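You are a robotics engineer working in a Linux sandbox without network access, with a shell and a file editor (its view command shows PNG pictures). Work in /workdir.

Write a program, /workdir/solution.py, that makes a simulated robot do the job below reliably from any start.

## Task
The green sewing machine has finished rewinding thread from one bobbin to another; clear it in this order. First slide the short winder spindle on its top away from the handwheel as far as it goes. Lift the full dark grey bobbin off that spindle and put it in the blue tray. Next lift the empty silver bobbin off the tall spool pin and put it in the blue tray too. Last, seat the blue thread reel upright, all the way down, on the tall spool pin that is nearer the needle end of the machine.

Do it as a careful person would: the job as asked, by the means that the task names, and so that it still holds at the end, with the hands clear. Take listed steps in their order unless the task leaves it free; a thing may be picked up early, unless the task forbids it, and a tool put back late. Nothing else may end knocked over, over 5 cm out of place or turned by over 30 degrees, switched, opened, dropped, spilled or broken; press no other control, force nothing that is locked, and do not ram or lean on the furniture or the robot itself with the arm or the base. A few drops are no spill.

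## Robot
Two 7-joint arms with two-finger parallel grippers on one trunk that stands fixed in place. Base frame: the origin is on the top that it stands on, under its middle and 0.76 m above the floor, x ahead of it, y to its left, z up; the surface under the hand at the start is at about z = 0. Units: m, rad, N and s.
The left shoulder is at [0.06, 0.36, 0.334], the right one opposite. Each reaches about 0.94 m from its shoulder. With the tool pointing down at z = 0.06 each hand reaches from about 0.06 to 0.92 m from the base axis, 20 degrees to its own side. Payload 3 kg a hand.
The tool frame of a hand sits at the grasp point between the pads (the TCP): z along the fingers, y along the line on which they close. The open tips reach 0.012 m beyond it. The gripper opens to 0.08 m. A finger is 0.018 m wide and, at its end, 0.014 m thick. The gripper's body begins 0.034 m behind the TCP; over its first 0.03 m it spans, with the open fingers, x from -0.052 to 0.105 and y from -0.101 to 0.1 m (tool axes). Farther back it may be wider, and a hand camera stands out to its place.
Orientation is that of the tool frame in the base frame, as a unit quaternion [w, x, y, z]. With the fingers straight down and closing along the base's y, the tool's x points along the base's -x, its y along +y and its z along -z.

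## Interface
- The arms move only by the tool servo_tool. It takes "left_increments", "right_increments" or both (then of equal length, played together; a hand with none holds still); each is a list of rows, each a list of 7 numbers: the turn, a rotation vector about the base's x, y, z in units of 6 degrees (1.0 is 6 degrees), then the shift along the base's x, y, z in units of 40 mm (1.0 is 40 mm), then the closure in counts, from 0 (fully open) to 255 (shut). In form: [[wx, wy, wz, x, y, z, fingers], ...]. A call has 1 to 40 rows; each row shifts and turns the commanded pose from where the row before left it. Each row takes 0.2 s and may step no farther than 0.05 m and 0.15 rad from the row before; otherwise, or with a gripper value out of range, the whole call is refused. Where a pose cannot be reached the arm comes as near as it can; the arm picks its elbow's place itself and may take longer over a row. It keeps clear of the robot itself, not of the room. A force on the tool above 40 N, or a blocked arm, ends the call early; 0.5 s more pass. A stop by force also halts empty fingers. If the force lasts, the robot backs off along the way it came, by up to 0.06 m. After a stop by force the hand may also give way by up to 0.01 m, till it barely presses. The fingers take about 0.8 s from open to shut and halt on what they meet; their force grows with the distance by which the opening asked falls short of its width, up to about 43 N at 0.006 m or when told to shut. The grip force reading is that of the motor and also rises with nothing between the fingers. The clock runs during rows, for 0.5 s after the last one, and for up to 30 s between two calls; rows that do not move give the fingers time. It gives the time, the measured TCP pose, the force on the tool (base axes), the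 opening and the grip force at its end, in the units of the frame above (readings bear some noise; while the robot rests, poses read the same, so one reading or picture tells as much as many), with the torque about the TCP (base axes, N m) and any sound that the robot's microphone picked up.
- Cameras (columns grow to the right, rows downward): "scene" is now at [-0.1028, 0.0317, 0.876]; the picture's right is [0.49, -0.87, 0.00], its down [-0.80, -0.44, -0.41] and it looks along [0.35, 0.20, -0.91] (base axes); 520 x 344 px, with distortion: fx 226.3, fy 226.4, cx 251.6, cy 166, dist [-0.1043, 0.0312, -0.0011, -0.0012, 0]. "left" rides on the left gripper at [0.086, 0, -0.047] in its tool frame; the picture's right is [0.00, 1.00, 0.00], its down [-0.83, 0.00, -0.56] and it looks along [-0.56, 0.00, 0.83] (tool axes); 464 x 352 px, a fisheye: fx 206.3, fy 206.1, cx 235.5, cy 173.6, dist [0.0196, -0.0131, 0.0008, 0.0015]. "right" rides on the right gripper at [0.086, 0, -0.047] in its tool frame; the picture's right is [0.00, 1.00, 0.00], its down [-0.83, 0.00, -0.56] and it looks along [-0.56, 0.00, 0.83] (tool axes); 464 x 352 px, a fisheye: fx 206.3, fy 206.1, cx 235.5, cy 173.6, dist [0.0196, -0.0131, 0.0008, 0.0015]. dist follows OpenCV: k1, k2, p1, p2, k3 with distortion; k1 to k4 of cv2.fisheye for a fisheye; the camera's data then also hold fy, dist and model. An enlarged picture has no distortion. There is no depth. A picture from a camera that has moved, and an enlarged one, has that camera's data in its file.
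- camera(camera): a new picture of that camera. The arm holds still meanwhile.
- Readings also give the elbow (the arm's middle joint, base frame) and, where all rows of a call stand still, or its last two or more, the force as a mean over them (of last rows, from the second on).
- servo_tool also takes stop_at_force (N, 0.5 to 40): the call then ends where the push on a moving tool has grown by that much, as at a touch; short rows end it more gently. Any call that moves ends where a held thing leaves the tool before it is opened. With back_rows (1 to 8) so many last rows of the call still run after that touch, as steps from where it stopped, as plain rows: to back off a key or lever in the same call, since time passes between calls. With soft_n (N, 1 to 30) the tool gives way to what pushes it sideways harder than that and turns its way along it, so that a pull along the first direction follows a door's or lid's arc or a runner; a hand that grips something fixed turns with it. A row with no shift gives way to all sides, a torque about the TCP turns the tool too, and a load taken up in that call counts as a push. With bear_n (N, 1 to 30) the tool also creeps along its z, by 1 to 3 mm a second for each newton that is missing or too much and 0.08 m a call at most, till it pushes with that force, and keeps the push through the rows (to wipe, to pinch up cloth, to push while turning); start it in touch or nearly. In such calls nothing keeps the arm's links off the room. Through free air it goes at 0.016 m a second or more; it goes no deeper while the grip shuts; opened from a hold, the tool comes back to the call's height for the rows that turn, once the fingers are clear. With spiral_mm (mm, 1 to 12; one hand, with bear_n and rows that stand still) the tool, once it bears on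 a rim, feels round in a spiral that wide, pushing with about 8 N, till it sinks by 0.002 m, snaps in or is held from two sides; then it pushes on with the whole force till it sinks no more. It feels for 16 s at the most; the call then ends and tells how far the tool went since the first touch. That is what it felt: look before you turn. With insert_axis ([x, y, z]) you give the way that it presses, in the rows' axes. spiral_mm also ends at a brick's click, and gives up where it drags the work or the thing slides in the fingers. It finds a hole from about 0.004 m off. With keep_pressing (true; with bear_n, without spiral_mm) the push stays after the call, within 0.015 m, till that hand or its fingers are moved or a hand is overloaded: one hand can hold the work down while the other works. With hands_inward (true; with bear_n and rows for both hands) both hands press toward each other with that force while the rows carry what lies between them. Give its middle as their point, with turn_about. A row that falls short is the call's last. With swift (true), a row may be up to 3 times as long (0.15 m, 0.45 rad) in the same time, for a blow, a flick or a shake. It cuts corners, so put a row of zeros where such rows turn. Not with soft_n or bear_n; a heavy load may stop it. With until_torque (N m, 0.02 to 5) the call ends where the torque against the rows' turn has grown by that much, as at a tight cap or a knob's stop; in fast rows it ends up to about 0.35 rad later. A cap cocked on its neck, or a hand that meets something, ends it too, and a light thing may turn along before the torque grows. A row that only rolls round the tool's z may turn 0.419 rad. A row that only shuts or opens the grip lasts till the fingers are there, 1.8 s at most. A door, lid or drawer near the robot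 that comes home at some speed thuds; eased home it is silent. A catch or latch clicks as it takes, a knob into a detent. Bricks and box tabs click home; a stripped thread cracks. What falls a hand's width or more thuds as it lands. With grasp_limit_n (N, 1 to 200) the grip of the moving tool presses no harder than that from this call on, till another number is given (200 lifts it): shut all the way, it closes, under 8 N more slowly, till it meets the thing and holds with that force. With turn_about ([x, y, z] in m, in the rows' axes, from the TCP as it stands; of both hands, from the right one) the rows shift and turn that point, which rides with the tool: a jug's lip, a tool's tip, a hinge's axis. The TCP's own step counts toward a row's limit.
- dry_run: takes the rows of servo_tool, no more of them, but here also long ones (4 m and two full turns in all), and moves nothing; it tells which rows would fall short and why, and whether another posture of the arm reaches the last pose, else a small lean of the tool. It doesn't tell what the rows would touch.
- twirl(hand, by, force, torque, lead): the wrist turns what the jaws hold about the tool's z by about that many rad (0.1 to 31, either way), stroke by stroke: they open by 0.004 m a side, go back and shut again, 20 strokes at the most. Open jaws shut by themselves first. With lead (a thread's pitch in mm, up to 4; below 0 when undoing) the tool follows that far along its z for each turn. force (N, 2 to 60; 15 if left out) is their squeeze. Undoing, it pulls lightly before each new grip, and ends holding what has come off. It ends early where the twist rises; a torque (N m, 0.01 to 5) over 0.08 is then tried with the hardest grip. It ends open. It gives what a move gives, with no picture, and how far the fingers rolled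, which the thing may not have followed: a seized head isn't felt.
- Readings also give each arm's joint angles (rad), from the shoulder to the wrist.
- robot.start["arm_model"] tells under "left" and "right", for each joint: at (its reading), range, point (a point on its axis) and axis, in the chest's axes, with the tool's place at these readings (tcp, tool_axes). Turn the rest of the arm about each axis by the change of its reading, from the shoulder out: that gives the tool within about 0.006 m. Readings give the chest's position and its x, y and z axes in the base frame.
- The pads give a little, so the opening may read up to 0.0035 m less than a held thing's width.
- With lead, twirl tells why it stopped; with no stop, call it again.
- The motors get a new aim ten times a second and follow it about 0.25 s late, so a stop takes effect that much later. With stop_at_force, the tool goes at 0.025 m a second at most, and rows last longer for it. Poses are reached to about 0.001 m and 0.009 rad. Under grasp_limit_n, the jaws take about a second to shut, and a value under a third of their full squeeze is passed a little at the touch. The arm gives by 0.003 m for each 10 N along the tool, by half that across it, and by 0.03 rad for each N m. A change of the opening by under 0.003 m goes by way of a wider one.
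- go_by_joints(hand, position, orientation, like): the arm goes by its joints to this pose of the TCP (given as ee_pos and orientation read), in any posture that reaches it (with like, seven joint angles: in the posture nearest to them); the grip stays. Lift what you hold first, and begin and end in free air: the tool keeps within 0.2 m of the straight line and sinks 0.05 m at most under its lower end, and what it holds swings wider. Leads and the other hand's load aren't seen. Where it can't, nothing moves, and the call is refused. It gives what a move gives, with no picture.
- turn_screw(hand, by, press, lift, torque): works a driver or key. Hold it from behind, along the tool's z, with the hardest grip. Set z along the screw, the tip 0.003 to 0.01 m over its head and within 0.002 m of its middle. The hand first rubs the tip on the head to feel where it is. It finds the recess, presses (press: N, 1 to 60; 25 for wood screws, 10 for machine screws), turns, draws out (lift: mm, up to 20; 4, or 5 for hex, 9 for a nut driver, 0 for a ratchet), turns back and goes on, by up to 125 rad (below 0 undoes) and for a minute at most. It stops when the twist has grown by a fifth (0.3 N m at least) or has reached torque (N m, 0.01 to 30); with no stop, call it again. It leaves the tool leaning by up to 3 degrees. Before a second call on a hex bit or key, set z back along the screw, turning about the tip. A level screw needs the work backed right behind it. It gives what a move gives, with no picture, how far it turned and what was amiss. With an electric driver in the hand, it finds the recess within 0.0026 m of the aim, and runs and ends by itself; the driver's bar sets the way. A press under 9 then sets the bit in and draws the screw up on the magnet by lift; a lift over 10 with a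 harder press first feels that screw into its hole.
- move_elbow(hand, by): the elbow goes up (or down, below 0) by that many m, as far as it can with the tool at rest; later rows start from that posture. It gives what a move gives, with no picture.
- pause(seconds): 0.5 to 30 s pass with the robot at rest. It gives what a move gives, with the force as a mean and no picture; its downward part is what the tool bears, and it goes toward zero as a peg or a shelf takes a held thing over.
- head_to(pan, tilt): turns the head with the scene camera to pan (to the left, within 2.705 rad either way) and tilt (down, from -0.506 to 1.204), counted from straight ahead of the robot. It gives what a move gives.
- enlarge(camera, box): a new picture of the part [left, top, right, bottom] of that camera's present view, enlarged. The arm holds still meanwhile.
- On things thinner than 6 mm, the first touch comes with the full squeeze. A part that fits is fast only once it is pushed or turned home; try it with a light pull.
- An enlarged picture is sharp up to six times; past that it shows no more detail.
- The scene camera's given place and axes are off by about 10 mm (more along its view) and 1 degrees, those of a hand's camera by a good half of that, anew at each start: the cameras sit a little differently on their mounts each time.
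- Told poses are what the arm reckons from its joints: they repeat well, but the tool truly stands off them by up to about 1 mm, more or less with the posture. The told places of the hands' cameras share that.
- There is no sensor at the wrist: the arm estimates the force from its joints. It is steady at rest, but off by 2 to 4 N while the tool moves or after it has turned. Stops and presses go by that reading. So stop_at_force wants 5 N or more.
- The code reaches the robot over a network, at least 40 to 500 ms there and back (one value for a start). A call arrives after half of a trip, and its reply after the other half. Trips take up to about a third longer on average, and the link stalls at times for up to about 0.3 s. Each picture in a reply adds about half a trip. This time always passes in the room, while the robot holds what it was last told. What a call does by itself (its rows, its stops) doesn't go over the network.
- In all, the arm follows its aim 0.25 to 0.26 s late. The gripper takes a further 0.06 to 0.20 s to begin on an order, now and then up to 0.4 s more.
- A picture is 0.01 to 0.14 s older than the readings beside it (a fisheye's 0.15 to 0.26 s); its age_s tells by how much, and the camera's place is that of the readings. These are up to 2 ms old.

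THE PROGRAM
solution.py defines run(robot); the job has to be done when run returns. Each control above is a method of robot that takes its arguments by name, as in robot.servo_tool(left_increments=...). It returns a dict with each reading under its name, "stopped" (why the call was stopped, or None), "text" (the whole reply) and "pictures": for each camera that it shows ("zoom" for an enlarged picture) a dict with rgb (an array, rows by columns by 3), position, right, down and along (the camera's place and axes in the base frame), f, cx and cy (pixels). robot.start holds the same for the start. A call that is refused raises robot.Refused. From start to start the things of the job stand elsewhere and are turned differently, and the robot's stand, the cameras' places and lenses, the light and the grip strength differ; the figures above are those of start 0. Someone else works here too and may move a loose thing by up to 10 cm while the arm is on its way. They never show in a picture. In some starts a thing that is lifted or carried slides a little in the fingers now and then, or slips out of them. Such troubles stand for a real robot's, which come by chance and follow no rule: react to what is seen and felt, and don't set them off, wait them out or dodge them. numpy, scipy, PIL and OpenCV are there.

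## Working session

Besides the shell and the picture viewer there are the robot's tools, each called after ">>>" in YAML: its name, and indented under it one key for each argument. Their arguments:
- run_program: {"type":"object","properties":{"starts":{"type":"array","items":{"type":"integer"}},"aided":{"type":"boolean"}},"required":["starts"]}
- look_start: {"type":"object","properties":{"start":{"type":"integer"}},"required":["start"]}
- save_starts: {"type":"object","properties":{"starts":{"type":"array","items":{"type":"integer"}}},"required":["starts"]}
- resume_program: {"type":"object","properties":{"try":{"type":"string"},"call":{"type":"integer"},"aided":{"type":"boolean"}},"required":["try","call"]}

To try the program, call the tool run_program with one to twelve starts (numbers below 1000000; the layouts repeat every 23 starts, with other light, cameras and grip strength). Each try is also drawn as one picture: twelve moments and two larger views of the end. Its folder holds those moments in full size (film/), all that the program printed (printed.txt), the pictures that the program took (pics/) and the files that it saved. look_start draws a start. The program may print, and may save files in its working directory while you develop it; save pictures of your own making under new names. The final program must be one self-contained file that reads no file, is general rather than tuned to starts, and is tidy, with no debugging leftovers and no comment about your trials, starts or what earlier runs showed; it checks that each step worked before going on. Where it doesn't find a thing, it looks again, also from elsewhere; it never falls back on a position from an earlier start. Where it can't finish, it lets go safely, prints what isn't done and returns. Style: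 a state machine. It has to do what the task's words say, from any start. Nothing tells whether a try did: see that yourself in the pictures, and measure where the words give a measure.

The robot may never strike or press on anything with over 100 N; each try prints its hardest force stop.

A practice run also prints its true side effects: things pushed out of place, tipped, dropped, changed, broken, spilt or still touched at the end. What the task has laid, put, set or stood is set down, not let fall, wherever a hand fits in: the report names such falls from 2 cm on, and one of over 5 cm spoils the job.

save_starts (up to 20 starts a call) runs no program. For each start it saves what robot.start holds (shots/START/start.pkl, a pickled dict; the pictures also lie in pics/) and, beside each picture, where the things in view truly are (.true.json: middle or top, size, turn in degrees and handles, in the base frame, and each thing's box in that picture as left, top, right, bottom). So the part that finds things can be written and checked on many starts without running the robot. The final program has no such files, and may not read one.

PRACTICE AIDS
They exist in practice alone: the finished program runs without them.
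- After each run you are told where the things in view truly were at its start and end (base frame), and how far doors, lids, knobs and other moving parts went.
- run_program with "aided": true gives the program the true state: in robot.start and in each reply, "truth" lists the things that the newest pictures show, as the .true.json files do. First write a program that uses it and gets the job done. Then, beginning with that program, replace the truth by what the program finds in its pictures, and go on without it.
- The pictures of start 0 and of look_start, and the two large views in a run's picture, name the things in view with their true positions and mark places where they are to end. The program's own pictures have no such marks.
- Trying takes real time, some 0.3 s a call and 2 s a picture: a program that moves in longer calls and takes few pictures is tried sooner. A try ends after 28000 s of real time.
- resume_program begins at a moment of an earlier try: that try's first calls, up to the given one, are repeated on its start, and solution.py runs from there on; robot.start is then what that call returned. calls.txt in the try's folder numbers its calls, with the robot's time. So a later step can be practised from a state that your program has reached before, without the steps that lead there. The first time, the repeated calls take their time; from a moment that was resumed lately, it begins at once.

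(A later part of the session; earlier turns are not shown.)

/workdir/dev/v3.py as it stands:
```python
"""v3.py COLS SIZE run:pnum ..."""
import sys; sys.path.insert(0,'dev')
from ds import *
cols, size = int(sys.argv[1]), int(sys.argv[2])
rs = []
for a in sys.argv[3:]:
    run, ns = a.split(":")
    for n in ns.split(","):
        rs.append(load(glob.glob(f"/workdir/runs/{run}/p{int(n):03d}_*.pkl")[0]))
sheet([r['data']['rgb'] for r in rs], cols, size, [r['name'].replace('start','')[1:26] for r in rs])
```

>>> run_program:
  starts: [3,303,51,70,71,72,73,74]

```text
start 3: the program ran to its end; ended at 273 s after 141 calls; force stops 0; side effects: none; picture: runs/046_start3/film.png
truly, at the start (base frame, m): bobbin middle [0.312, 0.229, 0.287], turned 0.0 degrees; blue bobbin tray top [0.18, 0.07, 0.003], turned 85.0 degrees; empty bobbin middle [0.34, 0.402, 0.285], turned 0.0 degrees; thread reel middle [0.017, 0.162, 0.028], turned -81.0 degrees; green sewing machine left spool pin top [0.34, 0.402, 0.279], turned -90.0 degrees; green sewing machine carry grip middle [0.318, 0.338, 0.28], turned to -0.0 degrees (shut 0.0, open 90.0); green sewing machine handwheel middle [0.32, 0.187, 0.218], turned to -0.0 degrees (shut 0.0, open 360.0); green sewing machine tension dial middle [0.265, 0.433, 0.228], turned to 60.0 degrees (shut 0.0, open 180.0); green sewing machine stitch length slider middle [0.264, 0.279, 0.223], slid to 0.022 (shut 0.0, open 0.033); green sewing machine run button middle [0.268, 0.433, 0.203], slid to -0.0 (shut 0.0, open 0.003)
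truly, at the end (base frame, m): bobbin middle [0.195, 0.051, 0.01], turned 84.0 degrees; blue bobbin tray top [0.18, 0.07, 0.003], turned 85.0 degrees; empty bobbin middle [0.18, 0.086, 0.01], turned -2.0 degrees; thread reel middle [0.34, 0.402, 0.307], turned -24.0 degrees; green sewing machine left spool pin top [0.34, 0.402, 0.279], turned -90.0 degrees; green sewing machine presser foot lever middle [0.383, 0.492, 0.151], turned to 69.7 degrees (shut 0.0, open 70.0); green sewing machine carry grip middle [0.318, 0.338, 0.28], turned to -0.0 degrees (shut 0.0, open 90.0); lid middle [0.515, 0.69, 0.069], turned -90.0 degrees; green sewing machine tension dial middle [0.265, 0.433, 0.228], turned to 60.0 degrees (shut 0.0, open 180.0); button jar middle [0.515, 0.69, 0.037], turned -90.0 degrees; green sewing machine presser foot middle [0.31, 0.494, 0.111], slid to 0.007 (shut 0.0, open 0.007)
truly, parts that move: green sewing machine carry grip turns from 0 (shut) to 90 (open) degrees: -0 at the start, -0 to -0 on the way, -0 at the end; green sewing machine handwheel turns from 0 (shut) to 360 (open) degrees: -0 at the start, -0 to -0 on the way, -0 at the end; green sewing machine tension dial turns from 0 (shut) to 180 (open) degrees: 60 at the start, 60 to 60 on the way, 60 at the end; green sewing machine stitch length slider slides from 0 (shut) to 33 (open) mm: 22 at the start, 22 to 22 on the way, 22 at the end; green sewing machine run button slides from 0 (shut) to 3 (open) mm: -0 at the start, -0 to -0 on the way, -0 at the end; green sewing machine presser foot slides from 0 (shut) to 7 (open) mm: 7 at the start, 7 to 7 on the way, 7 at the end; green sewing machine stitch dial turns from 0 (shut) to 250 (open) degrees: 0 at the start, 0 to 0 on the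 way, 0 at the end; green sewing machine reverse lever slides from 0 (shut) to 12 (open) mm: -0 at the start, -0 to -0 on the way, -0 at the end

start 303: the program ran to its end; ended at 272 s after 150 calls; force stops 0; side effects: none; picture: runs/046_start303/film.png
truly, at the start (base frame, m): bobbin middle [0.362, 0.179, 0.287], turned 0.0 degrees; blue bobbin tray top [0.23, 0.02, 0.003], turned 85.0 degrees; empty bobbin middle [0.39, 0.352, 0.285], turned 0.0 degrees; thread reel middle [0.356, 0.073, 0.028], turned -147.0 degrees; green sewing machine left spool pin top [0.39, 0.352, 0.279], turned -90.0 degrees; green sewing machine carry grip middle [0.368, 0.288, 0.28], turned to -0.0 degrees (shut 0.0, open 90.0); green sewing machine tension dial middle [0.315, 0.383, 0.228], turned to 60.0 degrees (shut 0.0, open 180.0); green sewing machine run button middle [0.318, 0.383, 0.203], slid to -0.0 (shut 0.0, open 0.003); green sewing machine handwheel middle [0.37, 0.137, 0.218], turned to -0.0 degrees (shut 0.0, open 360.0); green sewing machine stitch length slider middle [0.314, 0.229, 0.223], slid to 0.022 (shut 0.0, open 0.033); green sewing machine middle [0.367, 0.336, 0.172], turned -90.0 degrees
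truly, at the end (base frame, m): bobbin middle [0.247, -0.001, 0.01], turned 62.0 degrees; blue bobbin tray top [0.23, 0.02, 0.003], turned 85.0 degrees; empty bobbin middle [0.226, 0.036, 0.01], turned 165.0 degrees; thread reel middle [0.39, 0.352, 0.307], turned 23.0 degrees; green sewing machine left spool pin top [0.39, 0.352, 0.279], turned -90.0 degrees; green sewing machine presser foot lever middle [0.433, 0.442, 0.151], turned to 69.8 degrees (shut 0.0, open 70.0); lid middle [0.565, 0.64, 0.069], turned -90.0 degrees; green sewing machine tension dial middle [0.316, 0.383, 0.228], turned to 60.0 degrees (shut 0.0, open 180.0); green sewing machine carry grip middle [0.368, 0.288, 0.28], turned to -0.0 degrees (shut 0.0, open 90.0); thread cone middle [0.485, 0.67, 0.048], turned 0.0 degrees; button jar middle [0.565, 0.64, 0.037], turned -90.0 degrees; green sewing machine presser foot middle [0.36, 0.444, 0.111], slid to 0.007 (shut 0.0, open 0.007)
truly, parts that move: green sewing machine carry grip turns from 0 (shut) to 90 (open) degrees: -0 at the start, -0 to -0 on the way, -0 at the end; green sewing machine tension dial turns from 0 (shut) to 180 (open) degrees: 60 at the start, 60 to 60 on the way, 60 at the end; green sewing machine run button slides from 0 (shut) to 3 (open) mm: -0 at the start, -0 to -0 on the way, -0 at the end; green sewing machine handwheel turns from 0 (shut) to 360 (open) degrees: -0 at the start, -0 to -0 on the way, 0 at the end; green sewing machine stitch length slider slides from 0 (shut) to 33 (open) mm: 22 at the start, 22 to 22 on the way, 22 at the end; green sewing machine presser foot slides from 0 (shut) to 7 (open) mm: 7 at the start, 7 to 7 on the way, 7 at the end; green sewing machine stitch dial turns from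 0 (shut) to 250 (open) degrees: 0 at the start, 0 to 0 on the way, 0 at the end; green sewing machine reverse lever slides from 0 (shut) to 12 (open) mm: -0 at the start, -0 to -0 on the way, -0 at the end

start 51: the program ran to its end; ended at 294 s after 168 calls; force stops 0; side effects: none; picture: runs/046_start51/film.png
truly, at the start (base frame, m): bobbin middle [0.362, 0.129, 0.287], turned 0.0 degrees; blue bobbin tray top [0.23, -0.03, 0.003], turned 85.0 degrees; empty bobbin middle [0.39, 0.302, 0.285], turned 0.0 degrees; thread reel middle [0.252, 0.097, 0.028], turned -129.0 degrees; green sewing machine left spool pin top [0.39, 0.302, 0.279], turned -90.0 degrees; green sewing machine handwheel middle [0.37, 0.087, 0.218], turned to -0.0 degrees (shut 0.0, open 360.0); green sewing machine carry grip middle [0.368, 0.238, 0.28], turned to -0.0 degrees (shut 0.0, open 90.0); green sewing machine take-up lever middle [0.315, 0.408, 0.246], slid to 0.0 (shut 0.0, open 0.04); green sewing machine stitch length slider middle [0.314, 0.179, 0.223], slid to 0.022 (shut 0.0, open 0.033); green sewing machine tension dial middle [0.315, 0.333, 0.228], turned to 60.0 degrees (shut 0.0, open 180.0); green sewing machine plug middle [0.578, -0.08, 0.1], turned -90.0 degrees
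truly, at the end (base frame, m): bobbin middle [0.248, -0.049, 0.01], turned 103.0 degrees; blue bobbin tray top [0.23, -0.03, 0.003], turned 85.0 degrees; empty bobbin middle [0.233, -0.014, 0.01], turned -1.0 degrees; thread reel middle [0.39, 0.303, 0.307], turned 50.0 degrees; green sewing machine left spool pin top [0.39, 0.302, 0.279], turned -90.0 degrees; lid middle [0.565, 0.59, 0.069], turned -90.0 degrees; green sewing machine presser foot lever middle [0.433, 0.392, 0.151], turned to 69.8 degrees (shut 0.0, open 70.0); thread cone middle [0.485, 0.62, 0.048], turned 0.0 degrees; button jar middle [0.565, 0.59, 0.037], turned -90.0 degrees; green sewing machine tension dial middle [0.315, 0.333, 0.228], turned to 60.0 degrees (shut 0.0, open 180.0); green sewing machine carry grip middle [0.368, 0.237, 0.28], turned to -0.0 degrees (shut 0.0, open 90.0); thread reel middle [0.545, 0.71, 0.028], turned 0.0 degrees
truly, parts that move: green sewing machine handwheel turns from 0 (shut) to 360 (open) degrees: -0 at the start, -0 to -0 on the way, -0 at the end; green sewing machine carry grip turns from 0 (shut) to 90 (open) degrees: -0 at the start, -0 to -0 on the way, -0 at the end; green sewing machine take-up lever slides from 0 (shut) to 40 (open) mm: 0 at the start, 0 to 0.4 on the way, 0.4 at the end; green sewing machine stitch length slider slides from 0 (shut) to 33 (open) mm: 22 at the start, 22 to 22 on the way, 22 at the end; green sewing machine tension dial turns from 0 (shut) to 180 (open) degrees: 60 at the start, 60 to 60 on the way, 60 at the end; green sewing machine presser foot lever turns from 0 (shut) to 70 (open) degrees: 70 at the start, 69.8 to 70 on the way, 69.8 at the end; green sewing machine stitch dial turns from 0 (shut) to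 250 (open) degrees: 0 at the start, 0 to 0 on the way, 0 at the end; green sewing machine bobbin cover slides from 0 (shut) to 27 (open) mm: 0 at the start, 0 to 0 on the way, 0 at the end

start 70: the program ran to its end; ended at 228 s after 134 calls; force stops 0; side effects: none; picture: runs/046_start70/film.png
truly, at the start (base frame, m): bobbin middle [0.362, 0.179, 0.287], turned 0.0 degrees; blue bobbin tray top [0.23, 0.02, 0.003], turned 85.0 degrees; empty bobbin middle [0.39, 0.352, 0.285], turned 0.0 degrees; thread reel middle [0.312, 0.087, 0.028], turned 102.0 degrees; green sewing machine left spool pin top [0.39, 0.352, 0.279], turned -90.0 degrees; green sewing machine handwheel middle [0.37, 0.137, 0.218], turned to -0.0 degrees (shut 0.0, open 360.0); green sewing machine carry grip middle [0.368, 0.288, 0.28], turned to -0.0 degrees (shut 0.0, open 90.0); green sewing machine tension dial middle [0.315, 0.383, 0.228], turned to 60.0 degrees (shut 0.0, open 180.0); green sewing machine stitch length slider middle [0.314, 0.229, 0.223], slid to 0.022 (shut 0.0, open 0.033); green sewing machine presser foot lever middle [0.433, 0.442, 0.151], turned to 70.0 degrees (shut 0.0, open 70.0); green sewing machine plug middle [0.578, -0.03, 0.1], turned -90.0 degrees
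truly, at the end (base frame, m): bobbin middle [0.224, 0.038, 0.01], turned -98.0 degrees; blue bobbin tray top [0.231, 0.019, 0.003], turned 85.0 degrees; empty bobbin middle [0.236, -0.004, 0.01], turned 15.0 degrees; thread reel middle [0.39, 0.353, 0.307], turned 157.0 degrees; green sewing machine left spool pin top [0.39, 0.352, 0.279], turned -90.0 degrees; green sewing machine presser foot lever middle [0.433, 0.442, 0.151], turned to 69.8 degrees (shut 0.0, open 70.0); lid middle [0.565, 0.64, 0.069], turned -90.0 degrees; green sewing machine tension dial middle [0.315, 0.383, 0.228], turned to 60.0 degrees (shut 0.0, open 180.0); green sewing machine carry grip middle [0.368, 0.288, 0.28], turned to -0.0 degrees (shut 0.0, open 90.0); green sewing machine needle bar middle [0.347, 0.44, 0.131], slid to 0.0005 (shut 0.0, open 0.028); thread cone middle [0.485, 0.67, 0.048], turned 0.0 degrees; button jar middle [0.565, 0.64, 0.037], turned -90.0 degrees; green sewing machine presser foot middle [0.36, 0.444, 0.111], slid to 0.007 (shut 0.0, open 0.007)
truly, parts that move: green sewing machine handwheel turns from 0 (shut) to 360 (open) degrees: -0 at the start, -0 to -0 on the way, -0 at the end; green sewing machine carry grip turns from 0 (shut) to 90 (open) degrees: -0 at the start, -0 to -0 on the way, -0 at the end; green sewing machine tension dial turns from 0 (shut) to 180 (open) degrees: 60 at the start, 60 to 60 on the way, 60 at the end; green sewing machine stitch length slider slides from 0 (shut) to 33 (open) mm: 22 at the start, 22 to 22 on the way, 22 at the end; green sewing machine presser foot lever turns from 0 (shut) to 70 (open) degrees: 70 at the start, 69.8 to 70 on the way, 69.8 at the end; green sewing machine stitch dial turns from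 0 (shut) to 250 (open) degrees: 0 at the start, 0 to 0 on the way, 0 at the end; green sewing machine reverse lever slides from 0 (shut) to 12 (open) mm: -0 at the start, -0 to -0 on the way, -0 at the end; green sewing machine bobbin cover slides from 0 (shut) to 27 (open) mm: 0 at the start, 0 to 0 on the way, 0 at the end

start 71: the program ran to its end; ended at 422 s after 208 calls; force stops 0; side effects: none; picture: runs/046_start71/film.png
truly, at the start (base frame, m): bobbin middle [0.362, 0.129, 0.287], turned 0.0 degrees; blue bobbin tray top [0.23, -0.03, 0.003], turned 85.0 degrees; empty bobbin middle [0.39, 0.302, 0.285], turned 0.0 degrees; thread reel middle [0.243, 0.238, 0.028], turned -73.0 degrees; green sewing machine left spool pin top [0.39, 0.302, 0.279], turned -90.0 degrees; green sewing machine tension dial middle [0.315, 0.333, 0.228], turned to 60.0 degrees (shut 0.0, open 180.0); green sewing machine carry grip middle [0.368, 0.238, 0.28], turned to -0.0 degrees (shut 0.0, open 90.0); green sewing machine handwheel middle [0.37, 0.087, 0.218], turned to -0.0 degrees (shut 0.0, open 360.0); green sewing machine stitch length slider middle [0.314, 0.179, 0.223], slid to 0.022 (shut 0.0, open 0.033); green sewing machine presser foot lever middle [0.433, 0.392, 0.151], turned to 70.0 degrees (shut 0.0, open 70.0); green sewing machine middle [0.367, 0.286, 0.172], turned -90.0 degrees
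truly, at the end (base frame, m): bobbin middle [0.246, -0.048, 0.01], turned 107.0 degrees; blue bobbin tray top [0.23, -0.03, 0.003], turned 85.0 degrees; empty bobbin middle [0.228, -0.011, 0.01], turned -24.0 degrees; thread reel middle [0.39, 0.302, 0.307], turned 70.0 degrees; green sewing machine left spool pin top [0.39, 0.302, 0.279], turned -90.0 degrees; lid middle [0.565, 0.59, 0.069], turned -90.0 degrees; green sewing machine presser foot lever middle [0.433, 0.392, 0.151], turned to 69.8 degrees (shut 0.0, open 70.0); thread cone middle [0.485, 0.62, 0.048], turned 0.0 degrees; button jar middle [0.565, 0.59, 0.037], turned -90.0 degrees; green sewing machine tension dial middle [0.315, 0.333, 0.228], turned to 60.0 degrees (shut 0.0, open 180.0); green sewing machine carry grip middle [0.368, 0.238, 0.28], turned to -0.0 degrees (shut 0.0, open 90.0); thread reel middle [0.545, 0.71, 0.028], turned 0.0 degrees
truly, parts that move: green sewing machine tension dial turns from 0 (shut) to 180 (open) degrees: 60 at the start, 60 to 60 on the way, 60 at the end; green sewing machine carry grip turns from 0 (shut) to 90 (open) degrees: -0 at the start, -0 to -0 on the way, -0 at the end; green sewing machine handwheel turns from 0 (shut) to 360 (open) degrees: -0 at the start, -0 to -0 on the way, -0 at the end; green sewing machine stitch length slider slides from 0 (shut) to 33 (open) mm: 22 at the start, 22 to 22 on the way, 22 at the end; green sewing machine presser foot lever turns from 0 (shut) to 70 (open) degrees: 70 at the start, 69.8 to 70 on the way, 69.8 at the end; green sewing machine stitch dial turns from 0 (shut) to 250 (open) degrees: 0 at the start, 0 to 0 on the way, 0 at the end; green sewing machine bobbin cover slides from 0 (shut)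 to 27 (open) mm: 0 at the start, 0 to 0 on the way, 0 at the end; green sewing machine reverse lever slides from 0 (shut) to 12 (open) mm: -0 at the start, -0 to -0 on the way, -0 at the end
lift_bobbin: the full bobbin is no longer between the fingers

start 72: the program ran to its end; ended at 228 s after 136 calls; force stops 0; side effects: none; picture: runs/046_start72/film.png
truly, at the start (base frame, m): green sewing machine bobbin winder middle [0.312, 0.229, 0.278], slid to 0.011 (shut 0.0, open 0.011); bobbin middle [0.312, 0.229, 0.287], turned 0.0 degrees; blue bobbin tray top [0.18, 0.07, 0.003], turned 85.0 degrees; empty bobbin middle [0.34, 0.402, 0.285], turned 0.0 degrees; thread reel middle [0.017, 0.162, 0.028], turned -81.0 degrees; green sewing machine left spool pin top [0.34, 0.402, 0.279], turned -90.0 degrees; green sewing machine carry grip middle [0.318, 0.338, 0.28], turned to -0.0 degrees (shut 0.0, open 90.0); green sewing machine winder shaft middle [0.312, 0.229, 0.283], turned to 0.0 degrees (shut 0.0, open 360.0); green sewing machine tension dial middle [0.265, 0.433, 0.228], turned to 60.0 degrees (shut 0.0, open 180.0); green sewing machine handwheel middle [0.32, 0.187, 0.218], turned to -0.0 degrees (shut 0.0, open 360.0); green sewing machine stitch length slider middle [0.264, 0.279, 0.223], slid to 0.022 (shut 0.0, open 0.033); green sewing machine presser foot lever middle [0.383, 0.492, 0.151], turned to 70.0 degrees (shut 0.0, open 70.0); green sewing machine plug middle [0.528, 0.02, 0.1], turned -90.0 degrees
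truly, at the end (base frame, m): bobbin middle [0.2, 0.051, 0.01], turned 85.0 degrees; blue bobbin tray top [0.181, 0.069, 0.003], turned 85.0 degrees; empty bobbin middle [0.185, 0.085, 0.01], turned -6.0 degrees; thread reel middle [0.34, 0.403, 0.307], turned -22.0 degrees; green sewing machine left spool pin top [0.34, 0.402, 0.279], turned -90.0 degrees; green sewing machine presser foot lever middle [0.383, 0.492, 0.151], turned to 69.8 degrees (shut 0.0, open 70.0); green sewing machine carry grip middle [0.318, 0.338, 0.28], turned to -0.0 degrees (shut 0.0, open 90.0); lid middle [0.515, 0.69, 0.069], turned -90.0 degrees; green sewing machine tension dial middle [0.266, 0.433, 0.228], turned to 60.0 degrees (shut 0.0, open 180.0); button jar middle [0.515, 0.69, 0.037], turned -90.0 degrees; green sewing machine presser foot middle [0.31, 0.494, 0.111], slid to 0.007 (shut 0.0, open 0.007)
truly, parts that move: green sewing machine bobbin winder slides from 0 (shut) to 11 (open) mm: 11 at the start, -0 to 11 on the way, 0 at the end; green sewing machine carry grip turns from 0 (shut) to 90 (open) degrees: -0 at the start, -0 to -0 on the way, -0 at the end; green sewing machine winder shaft turns from 0 (shut) to 360 (open) degrees: 0 at the start, -10.2 to 0 on the way, -3.7 at the end; green sewing machine tension dial turns from 0 (shut) to 180 (open) degrees: 60 at the start, 60 to 60 on the way, 60 at the end; green sewing machine handwheel turns from 0 (shut) to 360 (open) degrees: -0 at the start, -0 to -0 on the way, 0 at the end; green sewing machine stitch length slider slides from 0 (shut) to 33 (open) mm: 22 at the start, 22 to 22 on the way, 22 at the end; green sewing machine presser foot lever turns from 0 (shut) to 70 (open) degrees: 70 at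 the start, 69.8 to 70 on the way, 69.8 at the end; green sewing machine stitch dial turns from 0 (shut) to 250 (open) degrees: 0 at the start, 0 to 0 on the way, 0 at the end

start 73: the program ran to its end; ended at 311 s after 171 calls; force stops 0; side effects: none; picture: runs/046_start73/film.png
truly, at the start (base frame, m): bobbin middle [0.362, 0.179, 0.287], turned 0.0 degrees; blue bobbin tray top [0.23, 0.02, 0.003], turned 85.0 degrees; empty bobbin middle [0.39, 0.352, 0.285], turned 0.0 degrees; thread reel middle [0.356, 0.073, 0.028], turned -147.0 degrees; green sewing machine left spool pin top [0.39, 0.352, 0.279], turned -90.0 degrees; green sewing machine tension dial middle [0.315, 0.383, 0.228], turned to 60.0 degrees (shut 0.0, open 180.0); green sewing machine carry grip middle [0.368, 0.288, 0.28], turned to -0.0 degrees (shut 0.0, open 90.0); green sewing machine handwheel middle [0.37, 0.137, 0.218], turned to -0.0 degrees (shut 0.0, open 360.0); green sewing machine stitch length slider middle [0.314, 0.229, 0.223], slid to 0.022 (shut 0.0, open 0.033)
truly, at the end (base frame, m): green sewing machine bobbin winder middle [0.362, 0.19, 0.278], slid to 0.0 (shut 0.0, open 0.011); bobbin middle [0.247, 0.002, 0.01], turned 89.0 degrees; blue bobbin tray top [0.23, 0.02, 0.003], turned 85.0 degrees; empty bobbin middle [0.231, 0.038, 0.01], turned -24.0 degrees; thread reel middle [0.39, 0.352, 0.307], turned -122.0 degrees; green sewing machine left spool pin top [0.39, 0.352, 0.279], turned -90.0 degrees; green sewing machine presser foot lever middle [0.433, 0.442, 0.151], turned to 69.9 degrees (shut 0.0, open 70.0); lid middle [0.565, 0.64, 0.069], turned -90.0 degrees; green sewing machine tension dial middle [0.315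, 0.383, 0.228], turned to 60.0 degrees (shut 0.0, open 180.0); green sewing machine carry grip middle [0.368, 0.288, 0.28], turned to -0.0 degrees (shut 0.0, open 90.0); thread cone middle [0.485, 0.67, 0.048], turned 0.0 degrees; button jar middle [0.565, 0.64, 0.037], turned -90.0 degrees
truly, parts that move: green sewing machine tension dial turns from 0 (shut) to 180 (open) degrees: 60 at the start, 60 to 60 on the way, 60 at the end; green sewing machine carry grip turns from 0 (shut) to 90 (open) degrees: -0 at the start, -0 to -0 on the way, -0 at the end; green sewing machine handwheel turns from 0 (shut) to 360 (open) degrees: -0 at the start, -0 to -0 on the way, -0 at the end; green sewing machine stitch length slider slides from 0 (shut) to 33 (open) mm: 22 at the start, 22 to 22 on the way, 22 at the end; green sewing machine stitch dial turns from 0 (shut) to 250 (open) degrees: 0 at the start, 0 to 0 on the way, 0 at the end; green sewing machine reverse lever slides from 0 (shut) to 12 (open) mm: -0 at the start, -0 to -0 on the way, -0 at the end; green sewing machine bobbin cover slides from 0 (shut) to 27 (open) mm: 0 at the start, 0 to 0 on the way, 0 at the end; green sewing machine bobbin winder slides from 0 (shut) to 11 (open) mm: 11 at the start, -0 to 11 on the way, 0 at the end
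take_reel: the reel is no longer where it was

start 74: the program ran to its end; ended at 232 s after 149 calls; force stops 0; side effects: none; picture: runs/046_start74/film.png
truly, at the start (base frame, m): bobbin middle [0.362, 0.129, 0.287], turned 0.0 degrees; blue bobbin tray top [0.23, -0.03, 0.003], turned 85.0 degrees; empty bobbin middle [0.39, 0.302, 0.285], turned 0.0 degrees; thread reel middle [0.252, 0.097, 0.028], turned -129.0 degrees; green sewing machine left spool pin top [0.39, 0.302, 0.279], turned -90.0 degrees; green sewing machine handwheel middle [0.37, 0.087, 0.218], turned to -0.0 degrees (shut 0.0, open 360.0); green sewing machine carry grip middle [0.368, 0.238, 0.28], turned to -0.0 degrees (shut 0.0, open 90.0); green sewing machine tension dial middle [0.315, 0.333, 0.228], turned to 60.0 degrees (shut 0.0, open 180.0); green sewing machine stitch length slider middle [0.314, 0.179, 0.223], slid to 0.022 (shut 0.0, open 0.033)
truly, at the end (base frame, m): bobbin middle [0.248, -0.047, 0.01], turned 63.0 degrees; blue bobbin tray top [0.231, -0.031, 0.003], turned 85.0 degrees; empty bobbin middle [0.232, -0.012, 0.01], turned -46.0 degrees; thread reel middle [0.39, 0.301, 0.307], turned 69.0 degrees; green sewing machine left spool pin top [0.39, 0.302, 0.279], turned -90.0 degrees; lid middle [0.565, 0.59, 0.069], turned -90.0 degrees; green sewing machine presser foot lever middle [0.433, 0.392, 0.151], turned to 69.8 degrees (shut 0.0, open 70.0); thread cone middle [0.485, 0.62, 0.048], turned 0.0 degrees; button jar middle [0.565, 0.59, 0.037], turned -90.0 degrees; green sewing machine tension dial middle [0.315, 0.333, 0.228], turned to 60.0 degrees (shut 0.0, open 180.0); green sewing machine needle bar middle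 [0.347, 0.39, 0.131], slid to 0.0004 (shut 0.0, open 0.028); green sewing machine carry grip middle [0.368, 0.238, 0.28], turned to -0.0 degrees (shut 0.0, open 90.0); thread reel middle [0.545, 0.71, 0.028], turned 0.0 degrees
truly, parts that move: green sewing machine handwheel turns from 0 (shut) to 360 (open) degrees: -0 at the start, -0 to -0 on the way, -0 at the end; green sewing machine carry grip turns from 0 (shut) to 90 (open) degrees: -0 at the start, -0 to -0 on the way, -0 at the end; green sewing machine tension dial turns from 0 (shut) to 180 (open) degrees: 60 at the start, 60 to 60 on the way, 60 at the end; green sewing machine stitch length slider slides from 0 (shut) to 33 (open) mm: 22 at the start, 22 to 22 on the way, 22 at the end; green sewing machine stitch dial turns from 0 (shut) to 250 (open) degrees: 0 at the start, 0 to 0 on the way, 0 at the end; green sewing machine reverse lever slides from 0 (shut) to 12 (open) mm: -0 at the start, -0 to -0 on the way, -0 at the end; green sewing machine bobbin cover slides from 0 (shut) to 27 (open) mm: 0 at the start, 0 to 0 on the way, 0 at the end; green sewing machine bobbin winder slides from 0 (shut) to 11 (open) mm: 11 at the start, -0 to 11 on the way, -0 at the end
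```

```bash
cd /workdir && python3 dev/lg.py '046*' && cat runs/046_start71/log.txt | head -90
```

```text
== 046_start3 survey@0/0 slide@38/25 stow@69/41 take@99/61 stow@127/75 take@160/96 seat@206/115 press@264/135 withdraw@268/139
   low: mount_error=0.85 deck=0.88 tray=0.95 reel=0.81 bobbin=0.53 felt=0.88 held_reel=0.98 reel_height_on_pin=1
    servo_tool t 258.8 at [0.3432, 0.4017, 0.3158] F [-0.8, -0.1, -0.4] w 0.0265 stopped None {'the left tool went since the first touch': [0.0005, 0.0006, -0.061]}
== 046_start303 survey@0/0 slide@39/28 stow@71/44 take@101/64 stow@131/78 take@164/101 seat@225/128 press@264/144 withdraw@267/148
   low: mount_error=0.85 deck=0.79 tray=0.95 reel=0.88 bobbin=0.61 felt=0.91 held_reel=0.99 reel_height_on_pin=1
    p27 find_reel None [0.22, 0.22]
    p29 find_reel None [0.22]
    servo_tool t 259.4 at [0.3909, 0.3516, 0.3138] F [-2.2, 0.1, 6.4] w 0.0264 stopped None {'the left tool went since the first touch': [-0.0011, -0.0012, -0.0639]}
== 046_start51 survey@0/0 slide@29/23 stow@58/39 take@84/59 stow@110/74 take@139/96 move@189/116 take@217/126 seat@253/145 press@286/161 withdraw@289/166
   low: mount_error=0.88 deck=0.85 tray=0.99 reel=0.87 bobbin=0.62 felt=0.91 held_reel=0.95 reel_height_on_pin=0.9
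    [173.3] approach right [0.2519 0.098  0.044 ] yaw -181 lean 61.51919500955728 room 0.022 [ 0.94  0.4
    [207.5] approach right [ 0.34  -0.02   0.044] yaw -60 lean 61.51919500955728 room 0.026 [0.28 0.29 0
    servo_tool t 281.8 at [0.3902, 0.3024, 0.313] F [1.8, 2.1, 5.8] w 0.0283 stopped None {'the left tool went since the first touch': [0.001, 0.0013, -0.0639]}
== 046_start70 survey@0/0 slide@30/21 stow@59/37 take@88/58 stow@116/72 take@145/93 seat@184/111 press@219/127 withdraw@223/132
   low: mount_error=0.82 deck=0.77 tray=0.85 reel=0.8 bobbin=0.59 felt=0.91 held_reel=0.99 reel_height_on_pin=0.83
    servo_tool t 215.7 at [0.391, 0.3525, 0.3244] F [0.5, -0.6, -0.7] w 0.0265 stopped None {'the left tool went since the first touch': [-0.0008, 0.0021, -0.0625]}
== 046_start71 survey@0/0 slide@36/24 regroup@68/40 survey@74/43 take@88/53 stow@122/67 take@154/87 stow@186/102 take@221/123 move@315/156 take@337/164 seat@376/183 press@414/202 withdraw@417/206
   low: mount_error=0.85 deck=0.81 tray=0.98 reel=0.67 bobbin=0.62 felt=0.88 held_reel=0.93 reel_height_on_pin=0.96
    servo_tool t 67.8 at [0.3612, 0.1452, 0.3242] F [-0.4, 2.6, 1.3] w 0.0 stopped stopped in row 7 (left hand): the held thing left the tool; the commanded pose is now the measured one {}
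    ## lift_bobbin: the full bobbin is no longer between the fingers
    p24 find_reel None [0.59]
    [259.3] approach right [0.2444 0.2466 0.034 ] yaw 15 lean -7.731072684282179 room 0.010 [ 0.98  0.58
    joints off [ 1.37 -0.01 -0.04  2.   -0.06  1.29  0.44] [-0.37 -0.    0.37  0.    0.   -0.    0.  ]
    [300.2] approach right [0.2447 0.2386 0.034 ] yaw 14 lean -10.004332159952565 room 0.013 [ 1.4   0.5
    [325.1] approach right [0.2   0.12  0.034] yaw 20 lean -10.004332159952565 room 0.030 [ 1.41  0.26 -
== 046_start72 survey@0/0 slide@30/21 stow@58/37 take@86/57 stow@114/71 take@145/92 seat@184/112 press@220/131 withdraw@224/135
   low: mount_error=0.79 deck=0.9 tray=0.99 reel=0.85 bobbin=0.6 felt=0.88 held_reel=0.97 reel_height_on_pin=0.83
== 046_start73 survey@0/0 slide@35/24 stow@68/40 take@99/60 stow@131/75 take@164/96 regroup@216/122 survey@221/124 take@234/134 seat@272/149 press@302/164 withdraw@306/169
   low: mount_error=0.93 deck=0.87 tray=0.98 reel=0.87 bobbin=0.62 felt=0.84 held_reel=0.99 reel_height_on_pin=0.96
    p26 find_reel None [0.26]
    p28 find_reel None [0.18]
    p29 find_reel None [0.28, 0.41]
    p30 find_reel None [0.22, 0.38]
    p31 find_reel None [0.16]
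    p32 find_reel None [0.18]
    p34 find_reel None [0.2]
    p35 find_reel None [0.25]
    p36 find_reel None [0.23]
    p37 find_reel None [0.22]
    ## take_reel: the reel is no longer where it was
    p39 reel_height_on_pin None [0.21, 0.19, 0.23, 0.19, 0.19]
== 046_start74 survey@0/0 slide@33/27 stow@61/43 take@88/64 stow@114/78 take@142/99 seat@184/119 press@225/143 withdraw@227/147
   low: mount_error=0.88 deck=0.76 tray=0.91 reel=0.82 bobbin=0.52 felt=0.88 held_reel=0.98 reel_height_on_pin=1
    REFUSED go_by_joints was refused: it found no way there; nothing moved [-0.13 -0.59  0.71  2.48 -1.41 -0.24 -0.1 ]
    REFUSED go_by_joints was refused: it found no way there; nothing moved [-0.16 -0.55  0.67  2.42 -1.18 -0.2  -0.09]
    REFUSED go_by_joints was refused: it found no way there; nothing moved [-0.16 -0.55  0.67  2.42 -1.18 -0.2  -0.09]
[0.0] call 0 survey w0.0799/0.0799
    p1 find_machine -> [0.379  0.2921 0.23  ] [] 0.1s
  [14.0] approach left [0.424  0.2921 0.46  ] yaw 0 lean 34.0 room 0.076 [-0.99 -0.38  0.95  1.92  0.24  2.05 -0.12]
    p2 mount_error -> [ 0.0028 -0.0021  0.0005  0.0011  0.0021  0.0055] [0.85] 1.8s
    p3 find_deck -> (0.3883 0.2997 -0.4) [0.81] 0.6s
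    p4 find_tray -> (0.2523 -0.0273 -5.3) [1.0] 0.5s
    p5 find_reel -> [0.2687 0.2475 0.028 ] [0. 0. 1.] [0.97] 0.5s
  [33.0] approach left [ 0.2662 -0.0805  0.15  ] yaw -75 lean 40.0 room 0.100 [ 0.28  0.82  1.05  1.83 -0.61  1.67  0.31]
    p6 find_tray -> (0.2283 -0.0290 -5.3) [1.0] 0.7s
  [36.2] approach left [ 0.2422 -0.0822  0.15  ] yaw -75 lean 40.0 room 0.084 [ 0.31  0.8   1.05  1.87 -0.57  1.65  0.34]
    p7 find_tray -> (0.2275 -0.0292 -5.2) [0.98] 0.8s
    p8 tray_contents -> 373 points [] 0.0s
[36.2] call 24 slide_winder w0.0304/0.0799
  [44.5] approach left [0.3592 0.1324 0.298 ] yaw -90 lean 40.0 room 0.036 [ 0.31 -0.27  0.53  2.22 -0.34  1.67 -0.73]
    p9 find_bobbin -> [0.3603 0.1295 0.281 ] [0.9] 0.8s
    p10 find_bobbin -> [0.361  0.1296 0.281 ] [0.88] 1.4s
    servo_tool t 63.8 at [0.3614, 0.1447, 0.2979] F [0.8, -1.0, 0.3] w 0.0185 stopped touch {'heard': 'click'}
    p11 find_bobbin -> [0.3606 0.1408 0.281 ] [0.84] 1.1s
    p11 find_felt -> [0.3943 0.1781 0.279 ] [0.88] 0.1s
## done: slide the winder spindle to its stop
[63.8] call 39 lift_bobbin w0.0185/0.0799
    servo_tool t 67.8 at [0.3612, 0.1452, 0.3242] F [-0.4, 2.6, 1.3] w 0.0 stopped stopped in row 7 (left hand): the held thing left the tool; the commanded pose is now the measured one {}
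## lift_bobbin: the full bobbin is no longer between the fingers
[67.8] call 40 regroup w0.0/0.0799
[73.9] call 43 survey w0.0101/0.0799
  [84.0] approach left [0.4092 0.2865 0.46  ] yaw -0 lean 34.0 room 0.104 [-0.95 -0.43  0.91  1.96  0.26  2.06 -0.15]
    p12 find_deck -> (0.3880 0.2998 -0.3) [0.82] 0.8s
    p13 find_tray -> (0.2282 -0.0292 -5.4) [1.0] 0.8s
    p14 find_reel -> [0.2447 0.2458 0.028 ] [0. 0. 1.] [0.98] 0.5s
[88.2] call 53 take_bobbin w0.0101/0.0799
  [100.7] approach left [0.359  0.1325 0.298 ] yaw -90 lean 40.0 room 0.036 [-0.26 -0.49  1.01  2.24 -0.15  1.6  -0.95]
    p15 find_bobbin -> [0.36   0.1407 0.281 ] [0.92] 1.6s
    p16 find_bobbin -> [0.3607 0.1408 0.281 ] [0.87] 1.0s
[117.4] call 66 lift_bobbin w0.0185/0.0799
[121.7] call 67 stow_bobbin w0.0185/0.0799
  [127.6] approach left [ 0.223 -0.084  0.15 ] yaw -95 lean 40.0 room 0.033 [ 0.64  0.55  0.74  1.95 -0.51  1.53 -0.01]
    p17 find_tray -> (0.2280 -0.0284 -4.7) [1.0] 0.7s
    p18 tray_contents -> 362 points [] 0.0s
    p17 find_reel -> [0.3756 0.0655 0.028 ] [0. 0. 1.] [0.67] 1.0s
  [137.2] approach left [ 0.2444 -0.0479  0.02  ] yaw -5 lean 40.0 room 0.021 [0.45 0.53 0.51 2.24 0.34 0.93 0.6 ]
    p19 find_tray -> (0.2289 -0.0307 -4.7) [1.0] 0.2s
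    servo_tool t 143.2 at [0.2442, -0.0477, 0.0211] F [0.9, -0.8, 0.9] w 0.0185 stopped touch {}
  [153.6] approach left [ 0.2425 -0.0815  0.15  ] yaw -75 lean 40.0 room 0.058 [ 0.69  0.53  0.57  1.9  -0.28  1.51  0.11]
    p20 find_tray -> (0.2276 -0.0294 -5.2) [0.99] 0.9s
    p21 tray_contents -> 715 points [] 0.0s
## done: put the full bobbin in the tray
[153.6] call 87 take_bobbin w0.0256/0.0799
  [165.1] approach left [0.388  0.2998 0.296 ] yaw -0 lean 40.0 room 0.015 [ 0.17 -0.22 -0.04  2.18  0.08  1.87  0.12]
    p22 find_bobbin -> [0.3889 0.3012 0.279 ] [0.62] 1.0s
    p23 find_bobbin -> [0.3893 0.3013 0.279 ] [0.66] 1.5s
[181.7] call 101 lift_bobbin w0.0196/0.0799
[185.9] call 102 stow_bobbin w0.0196/0.0799
  [193.7] approach left [ 0.2417 -0.0825  0.15  ] yaw -75 lean 40.0 room 0.050 [ 0.83  0.5   0.41  1.9  -0.22  1.5   0.06]
    p24 find_tray -> (0.2279 -0.0290 -4.9) [1.0] 1.1s
    p25 tray_contents -> 726 points [] 0.0s
    p24 find_reel -> None [0.59] 1.2s
  [204.1] approach left [ 0.2275 -0.0109  0.02  ] yaw -25 lean 40.0 room 0.013 [0.88 0.44 0.13 2.27 0.35 1.07 0.31]
    p26 find_tray -> (0.2286 -0.0305 -5.0) [0.98] 0.3s
    servo_tool t 210.2 at [0.2276, -0.011, 0.0214] F [-0.6, -0.4, -0.1] w 0.0196 stopped touch {}
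  [220.9] approach left [ 0.2422 -0.0821  0.15  ] yaw -75 lean 40.0 room 0.044 [ 1.01  0.47  0.22  1.9  -0.14  1.48 -0.01]
    p27 find_tray -> (0.2277 -0.0297 -5.0) [1.0] 1.0s
    p28 tray_contents -> 1095 points [] 0.0s
## done: put the empty bobbin in the tray
[220.9] call 123 take_reel w0.0257/0.0799
    p30 find_reel -> [0.2444 0.2466 0.028 ] [0. 0. 1.] [0.98] 0.6s
  [259.3] approach right [0.2444 0.2466 0.034 ] yaw 15 lean -7.731072684282179 room 0.010 [ 0.98  0.58  0.32  1.93 -0.49  0.64  1.38]
    p31 mount_error -> [-0.0007 -0.0004  0.0025 -0.0027 -0.0019  0.0108] [0.97] 1.9s
    p32 find_reel -> [0.2447 0.2386 0.028 ] [0. 0. 1.] [0.98] 0.7s
    joints off [ 1.37 -0.01 -0.04  2.   -0.06  1.29  0.44] [-0.37 -0.    0.37  0.    0.   -0.    0.  ]
  [300.2] approach right [0.2447 0.2386 0.034 ] yaw 14 lean -10.004332159952565 room 0.013 [ 1.4   0.53 -0.11  1.99 -0.19  0.55  1.22]
    p33 find_reel -> [0.2449 0.2388 0.028 ] [0. 0. 1.] [0.97] 0.7s
    p34 find_reel -> [0.2451 0.2387 0.028 ] [0. 0. 1.] [0.94] 0.5s
[315.1] call 156 move_reel w0.0257/0.0286
  [325.1] approach right [0.2   0.12  0.034] yaw 20 lean -10.004332159952565 room 0.030 [ 1.41  0.26 -0.13  2.45 -0.33  0.34  1.25]
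    servo_tool t 332.8 at [0.1992, 0.1197, 0.0338] F [0.4, -1.1, -0.5] w 0.0286 stopped touch {}
[336.9] call 164 take_reel w0.0257/0.0455
    p36 find_reel -> [0.1963 0.1242 0.028 ] [0. 0. 1.] [0.98] 0.4s
  [360.9] approach left [0.1963 0.1242 0.034 ] yaw -116 lean 42.881513922161666 room 0.025 [-0.19  0.51  1.42  2.69 -0.94  1.36  0.04]
    p37 find_reel -> [0.1961 0.1202 0.028 ] [0. 0. 1.] [1.0] 0.5s
    p38 find_reel -> [0.1961 0.1198 0.028 ] [0. 0. 1.] [1.0] 0.4s
[375.9] call 183 seat_reel w0.0284/0.0455
  [387.4] approach left [0.388  0.2998 0.313 ] yaw -0 lean 42.881513922161666 room 0.018 [-0.56 -0.26  0.61  2.05  0.15  2.05 -0.01]
    p39 find_felt -> [0.3888 0.301  0.279 ] [1.0] 0.2s
    p40 find_held_reel -> [0.4184 0.2975 0.3636] [0.077 0.072 0.994] [0.83, 0.93] 3.8s
    servo_tool t 409.4 at [0.3908, 0.3008, 0.34] F [-0.5, 2.0, 0.3] w 0.0265 stopped touch {}
[413.6] call 202 press_reel_home w0.0464/0.0455
  [416.9] approach left [0.388  0.2998 0.323 ] yaw -0 lean 34.0 room 0.019 [-0.51 -0.37  0.56  2.15  0.17  1.9  -0.04]
    p41 reel_height_on_pin -> 0.0007066446213017594 [0.96, 0.6, 0.54, 0.44, 0.35] 0.7s
## done: seat the thread reel on its spool pin
[416.9] call 206 withdraw w0.0464/0.0455
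```

```bash
cd /workdir && python3 dev/v3.py 3 520 046_start71:17 046_start73:26,27,28,33,35 && sed -n '/take_reel w/,$p' runs/046_start73/log.txt
```

```text
[163.7] call 96 take_reel w0.0258/0.08
    p25 find_reel -> [0.3576 0.0758 0.028 ] [0. 0. 1.] [0.95] 0.7s
  [191.7] approach left [0.3576 0.0758 0.034 ] yaw -137 lean 45.0 room 0.011 [-0.21  0.61  1.22  2.49 -1.4   1.41 -0.35]
    p26 find_reel -> None [0.26] 0.7s
    p28 find_reel -> None [0.18] 0.7s
    p29 find_reel -> None [0.28, 0.41] 1.4s
    p30 find_reel -> None [0.22, 0.38] 1.2s
    p31 find_reel -> None [0.16] 0.7s
    p32 find_reel -> None [0.18] 0.6s
    p34 find_reel -> None [0.2] 0.8s
    p35 find_reel -> None [0.25] 0.7s
    p36 find_reel -> None [0.23] 0.7s
    p37 find_reel -> None [0.22] 0.6s
## take_reel: the reel is no longer where it was
[216.0] call 122 regroup w0.0454/0.08
[220.7] call 124 survey w0.0454/0.08
  [228.7] approach left [0.4104 0.3389 0.46  ] yaw 0 lean 34.0 room 0.105 [-1.01 -0.43  0.87  1.97  0.19  2.04 -0.25]
    p38 find_deck -> (0.3894 0.3519 0.0) [0.87] 0.9s
    p39 reel_height_on_pin -> None [0.21, 0.19, 0.23, 0.19, 0.19] 1.4s
    p40 find_tray -> (0.2296 0.0217 -4.4) [1.0] 0.8s
    p41 find_reel -> [ 0.3157 -0.0092  0.028 ] [0. 0. 1.] [0.96] 0.6s
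[234.0] call 134 take_reel w0.0454/0.08
    p43 find_reel -> [ 0.3157 -0.0092  0.028 ] [0. 0. 1.] [0.96] 0.6s
  [258.1] approach left [ 0.3157 -0.0092  0.034 ] yaw -28 lean 40.171970339726336 room 0.025 [-0.07  0.76  0.98  2.07 -0.32  1.31  0.68]
    p44 find_reel -> [ 0.3141 -0.0103  0.028 ] [0. 0. 1.] [0.98] 0.5s
    p45 find_reel -> [ 0.314  -0.0101  0.028 ] [0. 0. 1.] [0.97] 0.7s
[271.8] call 149 seat_reel w0.0276/0.08
  [278.5] approach left [0.3894 0.3519 0.313 ] yaw 0 lean 40.171970339726336 room 0.017 [-0.32 -0.26  0.31  2.08  0.05  2.   -0.05]
    p46 find_felt -> [0.3903 0.3523 0.279 ] [1.0] 0.1s
    p47 find_held_reel -> [0.4251 0.3521 0.3905] [0.001 0.006 1.   ] [0.99, 0.99] 2.9s
    servo_tool t 297.8 at [0.3897, 0.3521, 0.3133] F [0.2, 2.2, 0.4] w 0.0276 stopped touch {}
[301.8] call 164 press_reel_home w0.0456/0.08
  [305.7] approach left [0.3894 0.3519 0.323 ] yaw 0 lean 34.0 room 0.019 [-0.28 -0.33  0.26  2.16  0.05  1.89 -0.06]
    p48 reel_height_on_pin -> 0.0017150288837631186 [0.96, 0.9, 0.48, 0.29, 0.21] 0.9s
## done: seat the thread reel on its spool pin
[305.7] call 169 withdraw w0.0456/0.08
```

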